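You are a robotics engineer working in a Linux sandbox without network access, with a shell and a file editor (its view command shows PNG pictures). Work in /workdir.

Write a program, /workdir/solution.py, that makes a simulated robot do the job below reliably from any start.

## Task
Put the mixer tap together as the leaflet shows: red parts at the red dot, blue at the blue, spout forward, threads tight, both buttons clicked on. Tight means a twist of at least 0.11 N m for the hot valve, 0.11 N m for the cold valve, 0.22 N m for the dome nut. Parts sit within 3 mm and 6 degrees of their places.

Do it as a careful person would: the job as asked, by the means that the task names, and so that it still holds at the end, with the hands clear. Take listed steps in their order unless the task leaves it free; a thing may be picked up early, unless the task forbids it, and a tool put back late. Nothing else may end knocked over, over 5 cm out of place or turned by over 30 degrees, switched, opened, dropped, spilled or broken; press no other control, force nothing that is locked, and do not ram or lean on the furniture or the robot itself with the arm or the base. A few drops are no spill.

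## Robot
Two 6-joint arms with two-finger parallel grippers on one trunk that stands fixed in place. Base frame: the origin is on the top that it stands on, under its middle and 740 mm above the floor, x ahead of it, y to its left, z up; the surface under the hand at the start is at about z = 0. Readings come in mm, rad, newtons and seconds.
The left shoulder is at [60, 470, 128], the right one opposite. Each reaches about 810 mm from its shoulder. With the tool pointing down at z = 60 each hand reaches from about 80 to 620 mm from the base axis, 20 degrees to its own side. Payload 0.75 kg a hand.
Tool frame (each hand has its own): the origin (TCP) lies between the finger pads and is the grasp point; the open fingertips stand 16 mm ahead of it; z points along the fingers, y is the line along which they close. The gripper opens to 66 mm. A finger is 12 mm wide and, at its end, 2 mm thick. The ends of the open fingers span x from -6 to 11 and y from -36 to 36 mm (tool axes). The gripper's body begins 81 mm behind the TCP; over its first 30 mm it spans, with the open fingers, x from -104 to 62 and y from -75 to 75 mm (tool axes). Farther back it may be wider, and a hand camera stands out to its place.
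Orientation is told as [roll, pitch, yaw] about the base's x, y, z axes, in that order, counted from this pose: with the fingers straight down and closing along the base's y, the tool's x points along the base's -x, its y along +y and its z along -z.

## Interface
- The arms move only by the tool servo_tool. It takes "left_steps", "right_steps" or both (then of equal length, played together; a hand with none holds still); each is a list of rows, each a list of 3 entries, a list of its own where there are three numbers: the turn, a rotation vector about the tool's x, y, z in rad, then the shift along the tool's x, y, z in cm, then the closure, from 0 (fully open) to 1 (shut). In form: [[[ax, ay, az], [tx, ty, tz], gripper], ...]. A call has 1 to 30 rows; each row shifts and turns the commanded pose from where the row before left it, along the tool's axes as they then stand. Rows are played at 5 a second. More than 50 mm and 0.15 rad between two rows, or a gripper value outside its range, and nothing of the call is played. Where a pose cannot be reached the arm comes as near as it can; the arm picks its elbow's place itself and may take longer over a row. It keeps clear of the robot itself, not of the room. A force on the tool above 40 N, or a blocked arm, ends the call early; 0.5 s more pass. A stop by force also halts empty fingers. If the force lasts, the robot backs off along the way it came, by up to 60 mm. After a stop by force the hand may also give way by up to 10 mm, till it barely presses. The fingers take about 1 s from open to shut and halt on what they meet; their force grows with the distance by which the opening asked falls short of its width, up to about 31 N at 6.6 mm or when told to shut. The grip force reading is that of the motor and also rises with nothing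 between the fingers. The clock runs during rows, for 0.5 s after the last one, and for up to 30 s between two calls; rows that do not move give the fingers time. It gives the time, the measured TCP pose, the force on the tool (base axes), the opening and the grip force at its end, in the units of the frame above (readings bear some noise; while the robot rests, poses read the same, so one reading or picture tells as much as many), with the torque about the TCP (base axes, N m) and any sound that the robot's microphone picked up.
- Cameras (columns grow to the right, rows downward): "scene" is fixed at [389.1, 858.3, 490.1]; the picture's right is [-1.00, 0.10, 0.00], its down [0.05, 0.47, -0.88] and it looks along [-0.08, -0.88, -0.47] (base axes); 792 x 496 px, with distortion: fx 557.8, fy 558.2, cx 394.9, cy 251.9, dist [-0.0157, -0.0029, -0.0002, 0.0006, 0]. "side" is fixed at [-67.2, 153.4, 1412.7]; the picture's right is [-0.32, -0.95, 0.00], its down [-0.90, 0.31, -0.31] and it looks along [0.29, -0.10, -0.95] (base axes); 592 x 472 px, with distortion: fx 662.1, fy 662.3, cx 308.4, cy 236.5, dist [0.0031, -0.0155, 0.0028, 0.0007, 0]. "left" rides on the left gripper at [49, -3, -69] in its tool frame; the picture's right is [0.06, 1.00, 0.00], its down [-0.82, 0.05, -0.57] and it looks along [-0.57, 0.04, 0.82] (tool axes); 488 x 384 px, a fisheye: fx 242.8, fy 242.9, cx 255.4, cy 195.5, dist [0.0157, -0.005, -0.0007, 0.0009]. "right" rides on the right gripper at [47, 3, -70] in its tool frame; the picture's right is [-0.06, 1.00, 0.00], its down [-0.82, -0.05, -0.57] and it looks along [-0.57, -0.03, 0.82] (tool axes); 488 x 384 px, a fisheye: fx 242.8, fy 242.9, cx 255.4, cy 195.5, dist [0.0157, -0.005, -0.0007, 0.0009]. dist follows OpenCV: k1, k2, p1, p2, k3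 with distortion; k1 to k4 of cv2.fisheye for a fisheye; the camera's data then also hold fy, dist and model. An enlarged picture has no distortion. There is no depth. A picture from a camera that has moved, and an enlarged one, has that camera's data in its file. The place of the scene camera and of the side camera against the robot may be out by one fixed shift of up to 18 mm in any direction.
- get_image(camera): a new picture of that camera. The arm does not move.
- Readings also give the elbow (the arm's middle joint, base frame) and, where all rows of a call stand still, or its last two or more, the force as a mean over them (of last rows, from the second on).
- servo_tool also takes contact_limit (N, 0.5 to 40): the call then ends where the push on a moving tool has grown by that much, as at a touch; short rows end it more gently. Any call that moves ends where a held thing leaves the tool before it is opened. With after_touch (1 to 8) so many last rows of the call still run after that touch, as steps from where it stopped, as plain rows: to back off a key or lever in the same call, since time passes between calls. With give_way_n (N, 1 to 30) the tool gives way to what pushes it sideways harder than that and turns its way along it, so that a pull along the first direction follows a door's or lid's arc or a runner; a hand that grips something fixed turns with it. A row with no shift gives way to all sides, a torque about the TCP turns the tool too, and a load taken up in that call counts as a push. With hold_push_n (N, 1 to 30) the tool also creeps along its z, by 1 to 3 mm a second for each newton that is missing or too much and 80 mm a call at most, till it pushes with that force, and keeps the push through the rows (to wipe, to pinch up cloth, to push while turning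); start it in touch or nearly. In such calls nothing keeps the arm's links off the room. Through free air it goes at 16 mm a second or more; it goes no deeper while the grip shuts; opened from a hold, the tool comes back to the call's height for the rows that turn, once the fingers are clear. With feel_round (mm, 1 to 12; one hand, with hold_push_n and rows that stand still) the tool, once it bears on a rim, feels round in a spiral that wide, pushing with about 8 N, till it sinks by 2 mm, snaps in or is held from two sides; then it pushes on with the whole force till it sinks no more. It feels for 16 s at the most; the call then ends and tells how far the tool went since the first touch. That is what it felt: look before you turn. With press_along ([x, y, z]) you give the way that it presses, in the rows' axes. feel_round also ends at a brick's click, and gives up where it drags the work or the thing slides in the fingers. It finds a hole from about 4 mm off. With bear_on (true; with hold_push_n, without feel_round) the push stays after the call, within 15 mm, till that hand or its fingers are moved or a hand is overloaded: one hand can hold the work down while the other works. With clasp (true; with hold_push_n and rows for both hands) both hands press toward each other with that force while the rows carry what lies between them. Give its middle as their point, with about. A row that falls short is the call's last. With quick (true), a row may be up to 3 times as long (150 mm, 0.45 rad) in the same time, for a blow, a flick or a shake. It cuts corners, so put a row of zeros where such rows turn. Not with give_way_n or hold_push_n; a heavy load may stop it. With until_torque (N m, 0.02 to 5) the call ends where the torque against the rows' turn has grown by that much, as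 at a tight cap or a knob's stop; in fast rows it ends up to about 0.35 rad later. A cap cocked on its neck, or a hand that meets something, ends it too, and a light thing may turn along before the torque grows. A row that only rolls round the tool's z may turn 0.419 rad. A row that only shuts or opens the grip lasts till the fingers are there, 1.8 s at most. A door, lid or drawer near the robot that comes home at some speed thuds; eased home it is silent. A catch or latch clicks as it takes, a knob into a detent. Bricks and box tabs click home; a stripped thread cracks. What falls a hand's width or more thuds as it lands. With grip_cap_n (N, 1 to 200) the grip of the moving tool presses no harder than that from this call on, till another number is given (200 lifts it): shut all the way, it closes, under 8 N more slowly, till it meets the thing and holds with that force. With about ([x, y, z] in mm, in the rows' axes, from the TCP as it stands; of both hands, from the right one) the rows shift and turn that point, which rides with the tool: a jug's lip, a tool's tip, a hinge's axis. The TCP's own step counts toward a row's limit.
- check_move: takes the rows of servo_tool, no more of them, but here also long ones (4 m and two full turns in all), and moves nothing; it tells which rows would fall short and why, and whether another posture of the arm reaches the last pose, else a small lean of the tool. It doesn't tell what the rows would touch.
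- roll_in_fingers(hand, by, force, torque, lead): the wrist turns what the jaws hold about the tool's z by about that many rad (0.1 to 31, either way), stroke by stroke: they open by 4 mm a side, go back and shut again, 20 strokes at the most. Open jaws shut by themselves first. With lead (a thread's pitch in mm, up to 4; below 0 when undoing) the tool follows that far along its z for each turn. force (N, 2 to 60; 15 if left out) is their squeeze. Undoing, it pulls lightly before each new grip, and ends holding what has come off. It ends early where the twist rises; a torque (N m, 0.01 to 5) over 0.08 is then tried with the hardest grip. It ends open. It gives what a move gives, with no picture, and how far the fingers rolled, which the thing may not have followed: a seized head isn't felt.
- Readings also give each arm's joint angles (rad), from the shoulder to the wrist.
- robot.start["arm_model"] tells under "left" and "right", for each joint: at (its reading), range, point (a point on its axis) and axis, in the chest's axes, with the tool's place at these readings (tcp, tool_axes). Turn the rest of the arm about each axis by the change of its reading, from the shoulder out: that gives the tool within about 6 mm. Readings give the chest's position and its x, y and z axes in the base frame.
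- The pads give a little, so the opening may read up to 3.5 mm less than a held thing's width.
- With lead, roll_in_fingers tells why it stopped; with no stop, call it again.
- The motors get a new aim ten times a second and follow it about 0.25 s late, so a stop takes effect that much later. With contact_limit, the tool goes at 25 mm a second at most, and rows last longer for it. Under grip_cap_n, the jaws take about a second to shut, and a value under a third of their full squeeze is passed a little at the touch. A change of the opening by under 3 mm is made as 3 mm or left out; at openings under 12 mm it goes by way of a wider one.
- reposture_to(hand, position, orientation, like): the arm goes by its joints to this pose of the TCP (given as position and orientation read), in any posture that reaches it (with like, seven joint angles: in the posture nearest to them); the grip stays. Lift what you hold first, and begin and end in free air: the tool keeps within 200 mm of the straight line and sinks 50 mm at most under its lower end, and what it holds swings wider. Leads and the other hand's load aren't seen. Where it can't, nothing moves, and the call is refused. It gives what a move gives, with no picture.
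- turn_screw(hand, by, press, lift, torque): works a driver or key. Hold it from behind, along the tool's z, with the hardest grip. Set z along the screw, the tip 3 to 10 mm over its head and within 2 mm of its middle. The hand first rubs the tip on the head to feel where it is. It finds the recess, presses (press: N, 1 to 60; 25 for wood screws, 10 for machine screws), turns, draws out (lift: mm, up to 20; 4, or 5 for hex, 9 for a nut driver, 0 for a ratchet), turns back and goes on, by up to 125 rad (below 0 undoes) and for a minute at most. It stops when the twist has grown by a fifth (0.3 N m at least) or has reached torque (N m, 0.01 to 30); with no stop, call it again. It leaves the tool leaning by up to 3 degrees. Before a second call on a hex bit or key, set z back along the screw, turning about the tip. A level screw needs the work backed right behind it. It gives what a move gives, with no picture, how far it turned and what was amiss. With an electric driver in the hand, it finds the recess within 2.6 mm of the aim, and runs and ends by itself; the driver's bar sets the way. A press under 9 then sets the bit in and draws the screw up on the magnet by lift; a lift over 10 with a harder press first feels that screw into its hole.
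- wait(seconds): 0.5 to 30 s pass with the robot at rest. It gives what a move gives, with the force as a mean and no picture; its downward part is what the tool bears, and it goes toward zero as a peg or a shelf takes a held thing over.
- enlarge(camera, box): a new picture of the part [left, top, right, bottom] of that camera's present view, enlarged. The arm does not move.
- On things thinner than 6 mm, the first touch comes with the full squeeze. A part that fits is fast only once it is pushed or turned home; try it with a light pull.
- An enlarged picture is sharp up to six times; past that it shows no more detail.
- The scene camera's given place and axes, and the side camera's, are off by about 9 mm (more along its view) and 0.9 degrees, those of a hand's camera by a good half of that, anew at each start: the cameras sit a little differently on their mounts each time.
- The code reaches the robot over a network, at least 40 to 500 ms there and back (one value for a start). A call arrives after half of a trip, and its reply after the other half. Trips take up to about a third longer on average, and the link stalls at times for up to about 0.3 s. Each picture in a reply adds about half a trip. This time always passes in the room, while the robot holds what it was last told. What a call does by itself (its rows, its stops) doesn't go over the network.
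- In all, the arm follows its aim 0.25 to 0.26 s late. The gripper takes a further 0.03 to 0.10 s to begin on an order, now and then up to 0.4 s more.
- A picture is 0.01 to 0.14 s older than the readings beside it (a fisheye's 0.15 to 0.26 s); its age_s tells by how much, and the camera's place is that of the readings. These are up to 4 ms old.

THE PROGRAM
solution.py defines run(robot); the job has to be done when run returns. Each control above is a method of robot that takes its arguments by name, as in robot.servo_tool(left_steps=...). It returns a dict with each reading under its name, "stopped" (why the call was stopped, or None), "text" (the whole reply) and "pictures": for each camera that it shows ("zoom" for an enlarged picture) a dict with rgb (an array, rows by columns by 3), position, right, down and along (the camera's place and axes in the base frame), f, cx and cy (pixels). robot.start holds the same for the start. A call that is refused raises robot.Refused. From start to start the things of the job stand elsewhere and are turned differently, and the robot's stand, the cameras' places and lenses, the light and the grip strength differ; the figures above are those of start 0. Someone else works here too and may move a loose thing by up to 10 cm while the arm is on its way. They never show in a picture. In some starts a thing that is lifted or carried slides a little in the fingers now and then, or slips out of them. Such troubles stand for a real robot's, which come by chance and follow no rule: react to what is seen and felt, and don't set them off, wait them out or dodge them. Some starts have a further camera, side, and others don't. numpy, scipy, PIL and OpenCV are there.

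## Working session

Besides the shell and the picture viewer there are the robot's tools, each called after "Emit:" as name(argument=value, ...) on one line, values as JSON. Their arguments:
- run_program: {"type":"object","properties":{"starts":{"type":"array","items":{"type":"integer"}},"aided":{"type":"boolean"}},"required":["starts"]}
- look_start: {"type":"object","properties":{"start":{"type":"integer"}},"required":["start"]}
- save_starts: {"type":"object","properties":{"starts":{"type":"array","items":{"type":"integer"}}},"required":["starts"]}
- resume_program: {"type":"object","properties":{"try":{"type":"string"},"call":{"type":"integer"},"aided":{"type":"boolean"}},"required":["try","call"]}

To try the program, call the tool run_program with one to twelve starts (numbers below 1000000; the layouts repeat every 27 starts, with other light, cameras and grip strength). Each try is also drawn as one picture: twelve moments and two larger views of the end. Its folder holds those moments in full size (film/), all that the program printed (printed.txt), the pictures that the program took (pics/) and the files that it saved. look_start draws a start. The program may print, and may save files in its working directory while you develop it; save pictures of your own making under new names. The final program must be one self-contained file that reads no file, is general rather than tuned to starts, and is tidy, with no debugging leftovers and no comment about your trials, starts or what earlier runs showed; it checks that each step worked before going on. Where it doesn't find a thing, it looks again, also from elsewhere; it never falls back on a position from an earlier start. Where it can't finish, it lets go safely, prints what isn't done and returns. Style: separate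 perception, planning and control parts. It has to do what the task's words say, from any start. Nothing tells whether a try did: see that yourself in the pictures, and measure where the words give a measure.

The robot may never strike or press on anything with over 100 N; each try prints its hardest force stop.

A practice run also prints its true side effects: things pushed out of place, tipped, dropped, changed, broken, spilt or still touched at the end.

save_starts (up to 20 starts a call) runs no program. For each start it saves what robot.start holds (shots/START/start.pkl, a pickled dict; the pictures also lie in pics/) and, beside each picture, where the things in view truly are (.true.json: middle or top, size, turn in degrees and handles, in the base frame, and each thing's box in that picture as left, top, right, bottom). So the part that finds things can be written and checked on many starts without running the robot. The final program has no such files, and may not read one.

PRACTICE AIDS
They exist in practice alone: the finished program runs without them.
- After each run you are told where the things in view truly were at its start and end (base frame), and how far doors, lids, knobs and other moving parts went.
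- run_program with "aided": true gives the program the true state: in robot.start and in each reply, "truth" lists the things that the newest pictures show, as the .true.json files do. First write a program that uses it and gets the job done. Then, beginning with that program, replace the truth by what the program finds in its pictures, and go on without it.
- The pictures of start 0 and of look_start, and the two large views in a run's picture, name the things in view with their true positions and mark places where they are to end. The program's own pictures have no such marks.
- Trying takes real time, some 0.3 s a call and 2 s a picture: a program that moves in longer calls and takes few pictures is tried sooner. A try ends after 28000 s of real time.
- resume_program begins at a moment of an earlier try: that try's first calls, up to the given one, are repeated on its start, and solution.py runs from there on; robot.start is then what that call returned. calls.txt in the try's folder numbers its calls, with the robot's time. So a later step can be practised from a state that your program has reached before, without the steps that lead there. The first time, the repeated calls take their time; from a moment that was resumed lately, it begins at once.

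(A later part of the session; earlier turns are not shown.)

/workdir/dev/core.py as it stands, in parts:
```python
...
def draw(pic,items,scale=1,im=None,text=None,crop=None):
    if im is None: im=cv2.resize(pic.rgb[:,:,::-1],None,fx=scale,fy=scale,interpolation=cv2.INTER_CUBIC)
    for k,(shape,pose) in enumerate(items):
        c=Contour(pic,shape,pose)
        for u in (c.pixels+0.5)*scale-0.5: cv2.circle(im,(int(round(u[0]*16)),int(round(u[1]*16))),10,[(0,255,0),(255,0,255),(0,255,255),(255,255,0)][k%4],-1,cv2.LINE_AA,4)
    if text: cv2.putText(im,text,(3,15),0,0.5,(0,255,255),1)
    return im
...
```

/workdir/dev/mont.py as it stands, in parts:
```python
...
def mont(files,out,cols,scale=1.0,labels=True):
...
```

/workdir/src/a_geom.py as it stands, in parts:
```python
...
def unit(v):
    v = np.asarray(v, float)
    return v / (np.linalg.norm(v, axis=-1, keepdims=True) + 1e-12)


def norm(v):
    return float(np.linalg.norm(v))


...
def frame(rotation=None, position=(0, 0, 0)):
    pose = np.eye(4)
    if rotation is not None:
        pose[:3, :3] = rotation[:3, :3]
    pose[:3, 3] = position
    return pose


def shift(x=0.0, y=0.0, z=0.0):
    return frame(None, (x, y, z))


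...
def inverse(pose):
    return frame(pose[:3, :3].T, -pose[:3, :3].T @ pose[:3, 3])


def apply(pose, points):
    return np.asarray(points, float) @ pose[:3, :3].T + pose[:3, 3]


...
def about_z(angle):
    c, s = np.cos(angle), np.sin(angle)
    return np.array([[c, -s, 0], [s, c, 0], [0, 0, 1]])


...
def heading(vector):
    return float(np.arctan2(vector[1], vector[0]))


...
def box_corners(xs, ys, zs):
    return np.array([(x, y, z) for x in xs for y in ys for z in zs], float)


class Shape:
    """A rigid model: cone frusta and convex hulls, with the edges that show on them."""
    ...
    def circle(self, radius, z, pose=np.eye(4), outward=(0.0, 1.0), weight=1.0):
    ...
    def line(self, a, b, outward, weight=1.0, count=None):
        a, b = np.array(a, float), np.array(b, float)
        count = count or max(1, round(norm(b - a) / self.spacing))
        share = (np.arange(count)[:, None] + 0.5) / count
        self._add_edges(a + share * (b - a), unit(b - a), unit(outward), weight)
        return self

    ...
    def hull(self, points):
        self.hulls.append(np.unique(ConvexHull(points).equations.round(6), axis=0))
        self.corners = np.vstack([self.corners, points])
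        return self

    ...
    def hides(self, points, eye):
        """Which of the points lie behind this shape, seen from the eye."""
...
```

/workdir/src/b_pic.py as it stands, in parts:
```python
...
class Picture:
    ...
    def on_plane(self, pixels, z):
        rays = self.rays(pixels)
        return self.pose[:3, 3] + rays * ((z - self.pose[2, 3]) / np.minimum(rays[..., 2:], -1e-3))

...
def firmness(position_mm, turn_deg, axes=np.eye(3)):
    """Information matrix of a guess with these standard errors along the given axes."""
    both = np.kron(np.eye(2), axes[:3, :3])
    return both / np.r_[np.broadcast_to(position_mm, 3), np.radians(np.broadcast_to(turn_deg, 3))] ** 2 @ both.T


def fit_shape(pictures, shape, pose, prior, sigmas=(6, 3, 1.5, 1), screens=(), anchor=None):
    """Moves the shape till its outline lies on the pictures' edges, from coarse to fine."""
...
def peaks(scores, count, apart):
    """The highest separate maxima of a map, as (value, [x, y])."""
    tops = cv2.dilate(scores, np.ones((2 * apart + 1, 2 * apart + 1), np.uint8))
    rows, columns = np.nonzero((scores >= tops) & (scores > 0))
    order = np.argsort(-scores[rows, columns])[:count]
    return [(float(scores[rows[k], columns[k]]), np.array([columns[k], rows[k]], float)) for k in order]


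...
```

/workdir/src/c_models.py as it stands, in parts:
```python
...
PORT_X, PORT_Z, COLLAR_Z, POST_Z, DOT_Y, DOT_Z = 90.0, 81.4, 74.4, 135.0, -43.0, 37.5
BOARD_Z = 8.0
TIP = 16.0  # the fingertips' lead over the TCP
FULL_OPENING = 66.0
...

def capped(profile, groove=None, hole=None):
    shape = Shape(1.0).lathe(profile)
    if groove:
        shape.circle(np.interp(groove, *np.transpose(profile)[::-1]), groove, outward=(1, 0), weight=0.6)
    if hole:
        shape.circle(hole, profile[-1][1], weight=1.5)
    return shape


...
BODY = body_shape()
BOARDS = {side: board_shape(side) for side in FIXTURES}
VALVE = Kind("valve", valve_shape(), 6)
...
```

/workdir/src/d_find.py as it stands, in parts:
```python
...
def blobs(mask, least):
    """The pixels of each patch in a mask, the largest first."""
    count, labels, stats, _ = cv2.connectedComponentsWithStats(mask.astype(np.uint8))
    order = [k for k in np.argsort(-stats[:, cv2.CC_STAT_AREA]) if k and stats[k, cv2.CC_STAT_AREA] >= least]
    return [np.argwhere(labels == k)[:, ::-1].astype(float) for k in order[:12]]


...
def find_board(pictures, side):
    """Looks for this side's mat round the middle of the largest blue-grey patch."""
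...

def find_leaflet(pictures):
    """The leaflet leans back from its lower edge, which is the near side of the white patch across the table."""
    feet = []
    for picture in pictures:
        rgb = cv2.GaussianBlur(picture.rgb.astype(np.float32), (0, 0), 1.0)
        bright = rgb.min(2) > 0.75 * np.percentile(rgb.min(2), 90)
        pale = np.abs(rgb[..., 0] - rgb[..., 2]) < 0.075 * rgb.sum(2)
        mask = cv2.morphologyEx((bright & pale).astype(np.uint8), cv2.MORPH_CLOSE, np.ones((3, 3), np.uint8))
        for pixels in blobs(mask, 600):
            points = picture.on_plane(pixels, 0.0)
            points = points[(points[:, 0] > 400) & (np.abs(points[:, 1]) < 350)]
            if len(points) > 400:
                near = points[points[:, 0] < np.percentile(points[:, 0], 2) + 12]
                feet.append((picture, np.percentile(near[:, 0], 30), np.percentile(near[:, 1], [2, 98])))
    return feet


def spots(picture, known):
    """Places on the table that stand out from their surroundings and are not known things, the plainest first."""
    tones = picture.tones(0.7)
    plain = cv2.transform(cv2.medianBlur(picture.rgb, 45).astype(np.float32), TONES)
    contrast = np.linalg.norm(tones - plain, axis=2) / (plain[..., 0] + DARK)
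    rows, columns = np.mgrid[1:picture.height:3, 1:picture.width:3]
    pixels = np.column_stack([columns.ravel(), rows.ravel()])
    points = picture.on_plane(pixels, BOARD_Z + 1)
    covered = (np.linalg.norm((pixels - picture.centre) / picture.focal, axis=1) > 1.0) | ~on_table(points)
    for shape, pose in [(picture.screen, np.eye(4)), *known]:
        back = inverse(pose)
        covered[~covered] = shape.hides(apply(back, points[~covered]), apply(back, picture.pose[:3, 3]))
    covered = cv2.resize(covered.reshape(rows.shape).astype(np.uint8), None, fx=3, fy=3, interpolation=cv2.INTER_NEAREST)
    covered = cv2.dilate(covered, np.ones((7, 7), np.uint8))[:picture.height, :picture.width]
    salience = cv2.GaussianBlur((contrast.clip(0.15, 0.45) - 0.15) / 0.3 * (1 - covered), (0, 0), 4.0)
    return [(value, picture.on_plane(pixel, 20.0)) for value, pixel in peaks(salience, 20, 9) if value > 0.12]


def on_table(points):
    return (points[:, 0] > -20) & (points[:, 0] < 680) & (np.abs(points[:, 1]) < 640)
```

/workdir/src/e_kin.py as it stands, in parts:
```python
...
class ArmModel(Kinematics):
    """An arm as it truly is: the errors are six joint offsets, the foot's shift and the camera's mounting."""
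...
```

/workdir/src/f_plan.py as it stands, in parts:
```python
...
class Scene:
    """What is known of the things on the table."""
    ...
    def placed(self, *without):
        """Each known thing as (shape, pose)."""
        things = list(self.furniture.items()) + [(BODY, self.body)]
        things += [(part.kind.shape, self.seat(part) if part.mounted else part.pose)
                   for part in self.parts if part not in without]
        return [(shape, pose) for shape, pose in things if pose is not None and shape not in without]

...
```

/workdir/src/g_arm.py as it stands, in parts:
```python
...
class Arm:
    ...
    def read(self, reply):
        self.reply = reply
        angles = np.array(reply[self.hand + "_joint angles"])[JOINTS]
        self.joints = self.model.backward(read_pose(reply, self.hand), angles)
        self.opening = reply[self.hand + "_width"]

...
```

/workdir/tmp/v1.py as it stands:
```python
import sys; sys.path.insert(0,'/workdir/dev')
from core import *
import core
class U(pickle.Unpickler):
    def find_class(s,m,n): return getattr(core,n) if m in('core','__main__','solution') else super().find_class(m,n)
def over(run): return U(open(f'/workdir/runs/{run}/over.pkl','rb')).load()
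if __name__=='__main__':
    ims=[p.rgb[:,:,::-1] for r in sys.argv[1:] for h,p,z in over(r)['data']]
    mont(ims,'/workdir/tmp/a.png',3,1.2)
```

View /workdir/tmp/a.png

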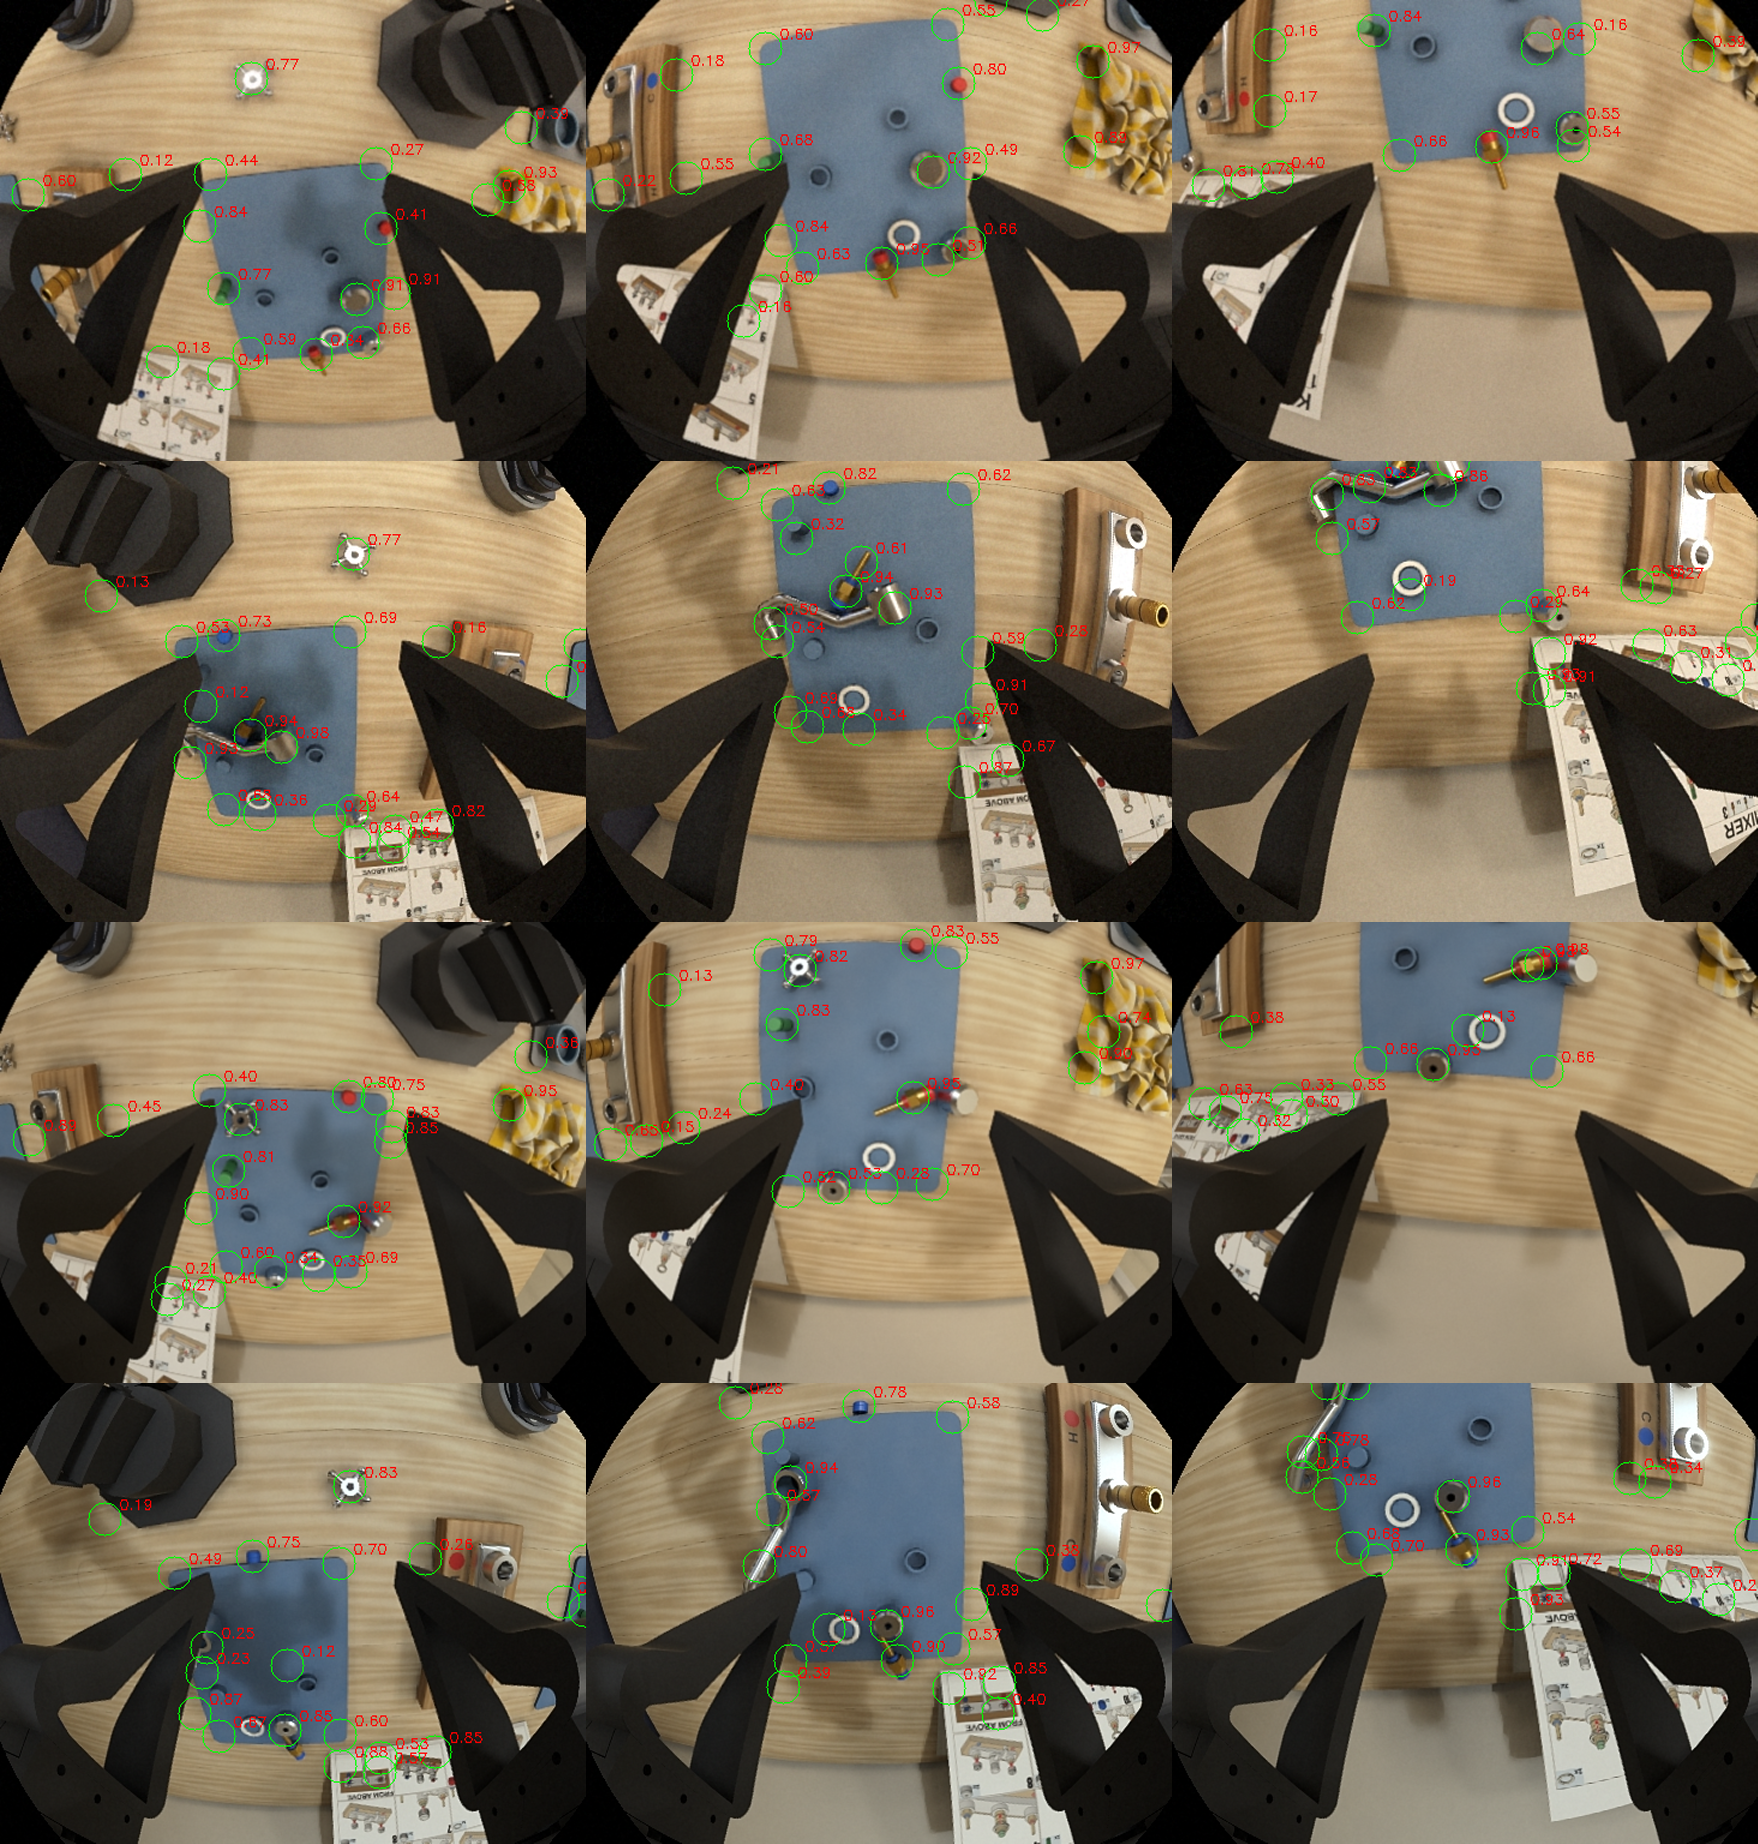

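```bash
cd /workdir; python - <<'E'
s=open('/workdir/src/d_find.py').read()
s=s[:s.index("def find_leaflet")]
s+='''def find_leaflet(pictures):
    """The leaflet leans back from its lower edge: the near side of a white patch that rises across the table."""
    edges = []
    for picture in pictures:
        rgb = cv2.GaussianBlur(picture.rgb.astype(np.float32), (0, 0), 1.0)
        white = (rgb.min(2) > 0.75 * np.percentile(rgb.min(2), 90)) & (np.abs(rgb[..., 0] - rgb[..., 2]) < 0.075 * rgb.sum(2))
        for pixels in blobs(cv2.morphologyEx(white.astype(np.uint8), cv2.MORPH_CLOSE, np.ones((3, 3), np.uint8)), 600):
            points = picture.on_plane(pixels, 0.0)
            near, far = np.percentile(points[:, 0], [2, 90])
            if 420 < near < 660 and far > near + 100:
                edges.append(points[points[:, 0] < near + 12])
    if not edges:
        return Fit(np.eye(4))
    points = np.vstack(edges)
    points = points[np.abs(points[:, 0] - np.median(points[:, 0])) < 25]
    left, right = np.percentile(points[:, 1], [99.5, 0.5])
    poses = [shift(np.median(points[:, 0]) - 5, y) for y in (left - LEAFLET_WIDTH / 2, right + LEAFLET_WIDTH / 2)]
    fits = [fit_shape(pictures, LEAFLET, pose, firmness((15, 25, 1), (0.2, 0.2, 3)), (10, 6, 3, 2)) for pose in poses]
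    return max(fits, key=lambda fit: fit.score)


class Foreground:
    """What a picture from above shows on the wood and the mats beside the things that are known."""

    STEP = 2

    def __init__(self, picture, mats, known):
        self.picture = picture
        tones = picture.tones(0.7)[::self.STEP, ::self.STEP]
        self.pixels = np.indices(tones.shape[:2])[::-1].transpose(1, 2, 0) * self.STEP
        self.points = picture.on_plane(self.pixels, BOARD_Z + 0.5)
        x, y = self.points[..., 0], self.points[..., 1]
        self.open = ((np.linalg.norm((self.pixels - picture.centre) / picture.focal, axis=2) < 0.95)
                     & (x > -20) & (x < 680) & (np.abs(y) < 640))
        for shape, pose in [(picture.screen, np.eye(4)), *known]:
            self.cover(shape, pose)
        inside = np.full(x.shape, -1e3)
        for pose in mats:
            inside = np.maximum(inside, (BOARD_HALF - np.abs(apply(inverse(pose), self.points)[..., :2])).min(2))
        wood, mat = self._unlike(tones, inside < -3, 0.5), self._unlike(tones, inside > 3, 0.0)
        self.strength = np.where(inside < -8, wood, np.where(inside > 8, mat, np.minimum(wood, mat) - 0.4)).clip(0)

    def _unlike(self, tones, region, darkest):
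        """From 0 to 1, how unlike each pixel is to the surface that fills the region."""
        region = region & self.open
        if region.sum() < 50:
            return np.ones(region.shape, np.float32)
        light = tones[..., 0] + DARK
        values = np.dstack([tones[..., 1:] / light[..., None], np.log(light)])
        usual = np.median(values[region], axis=0)
        weights = (region & (np.linalg.norm(values[..., :2] - usual[:2], axis=2) < 0.2)).astype(np.float32)
        local = cv2.GaussianBlur((values - usual) * weights[..., None], (0, 0), 7)
        off = values - usual - local / (cv2.GaussianBlur(weights, (0, 0), 7)[..., None] + 0.02)
        unlike = np.maximum((np.linalg.norm(off[..., :2], axis=2) - 0.14) / 0.14, (off[..., 2] - 0.22) / 0.15)
        return np.maximum(unlike, (darkest - np.exp(off[..., 2])) / 0.12).clip(0, 1)

    def cover(self, shape, pose):
        back = inverse(pose)
        hidden = np.zeros(self.open.shape, np.uint8)
        hidden[self.open] = shape.hides(apply(back, self.points[self.open]), apply(back, self.picture.pose[:3, 3]))
        self.open &= cv2.dilate(hidden, np.ones((5, 5), np.uint8)) == 0

    def strike(self, point, radius):
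        eye = self.picture.pose[:3, 3]
        self.open &= np.linalg.norm(np.cross(unit(self.points - eye), point - eye), axis=2) > radius

    def spots(self):
        """The places that stand out, as (strength, point), the plainest first."""
        salience = cv2.GaussianBlur((self.strength * self.open).astype(np.float32), (0, 0), 2.5)
        return [(value, self.picture.on_plane(place * self.STEP, 20.0))
                for value, place in peaks(salience, 30, 4) if value > 0.13]
'''
open('/workdir/src/d_find.py','w').write(s)
s=open('/workdir/src/c_models.py').read()
s=s.replace("BOARD_Z = 8.0\n","BOARD_Z, BOARD_HALF = 8.0, np.array([160.0, 120.0])\nLEAFLET_WIDTH = 420.0\n")
s=s.replace("def capped(",'''def leaflet_shape(depth=140.0):
    """The sheet leans back along x from the middle of its lower edge."""
    half, top = LEAFLET_WIDTH / 2, np.array([depth, 0, 262.0])
    shape = Shape(6.0).hull(np.vstack([box_corners((0.5, 195), (-half, half), (0,)), top + half * EY, top - half * EY]))
    for side in (-1, 1):
        shape.line((0, side * half, 0), top + side * half * EY, (-1, side, 1))
    return shape.line((0, -half, 0), (0, half, 0), (-1, 0, 1))


def capped(''').replace("BOARDS = {","LEAFLET = leaflet_shape()\nBOARDS = {")
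open('/workdir/src/c_models.py','w').write(s)
E
cat > tmp/v2.py <<'E'
from v1 import *
import time
def setup(d,loud=True):
    sc=Scene([ArmModel(d['start'],h) for h in('left','right')]); sc.body=d['body']
    for side,h in((1,'left'),(-1,'right')):
        f=find_board([p for hh,p,z in d['data'] if hh==h],side); sc.furniture[BOARDS[side]]=frame(about_z(heading(f.pose[:3,0])),f.pose[:3,3]*[1,1,0])
    pics=[p for hh,p,z in d['data']]; f=find_leaflet(pics); sc.furniture[LEAFLET]=f.pose
    if loud: print('leaflet',round(f.score,2),f.pose[:3,3],heading(f.pose[:3,0])*57,[(k,round(fit_shape(pics,leaflet_shape(k),f.pose,firmness((15, 25, 1), (0.2, 0.2, 3)),(6,3,1.5)).score,2)) for k in(110,125,140,155,170,185)])
    return sc
if __name__=='__main__':
  ims=[]
  for r in sys.argv[1:]:
    d=over(r); sc=setup(d)
    for h,p,z in d['data']:
        im=draw(p,[(LEAFLET,sc.furniture[LEAFLET])]); t0=time.time()
        F=Foreground(p,[sc.furniture[b] for b in BOARDS.values()],sc.placed(*BOARDS.values()))
        for v,x in F.spots():
            u=p.pixels(x).astype(int); cv2.circle(im,tuple(u),14,(0,255,0),1); cv2.putText(im,f'{v:.2f}',tuple(u+[12,-8]),0,0.4,(0,0,255),1)
        ims.append(im)
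    print(time.time()-t0)
  mont(ims,'/workdir/tmp/a.png',3,1.2)
E
cd tmp; python v2.py 024_start0 024_start5
```

```text
leaflet 0.91 [570.51 -32.7   -0.03] -0.2553159414756325 [(110, 0.72), (125, 0.74), (140, 0.88), (155, 0.86), (170, 0.72), (185, 0.64)]
0.05116558074951172
leaflet 0.91 [568.61 -58.56   0.7 ] 0.584460767219068 [(110, 0.84), (125, 0.87), (140, 0.89), (155, 0.86), (170, 0.76), (185, 0.7)]
0.050093650817871094
```

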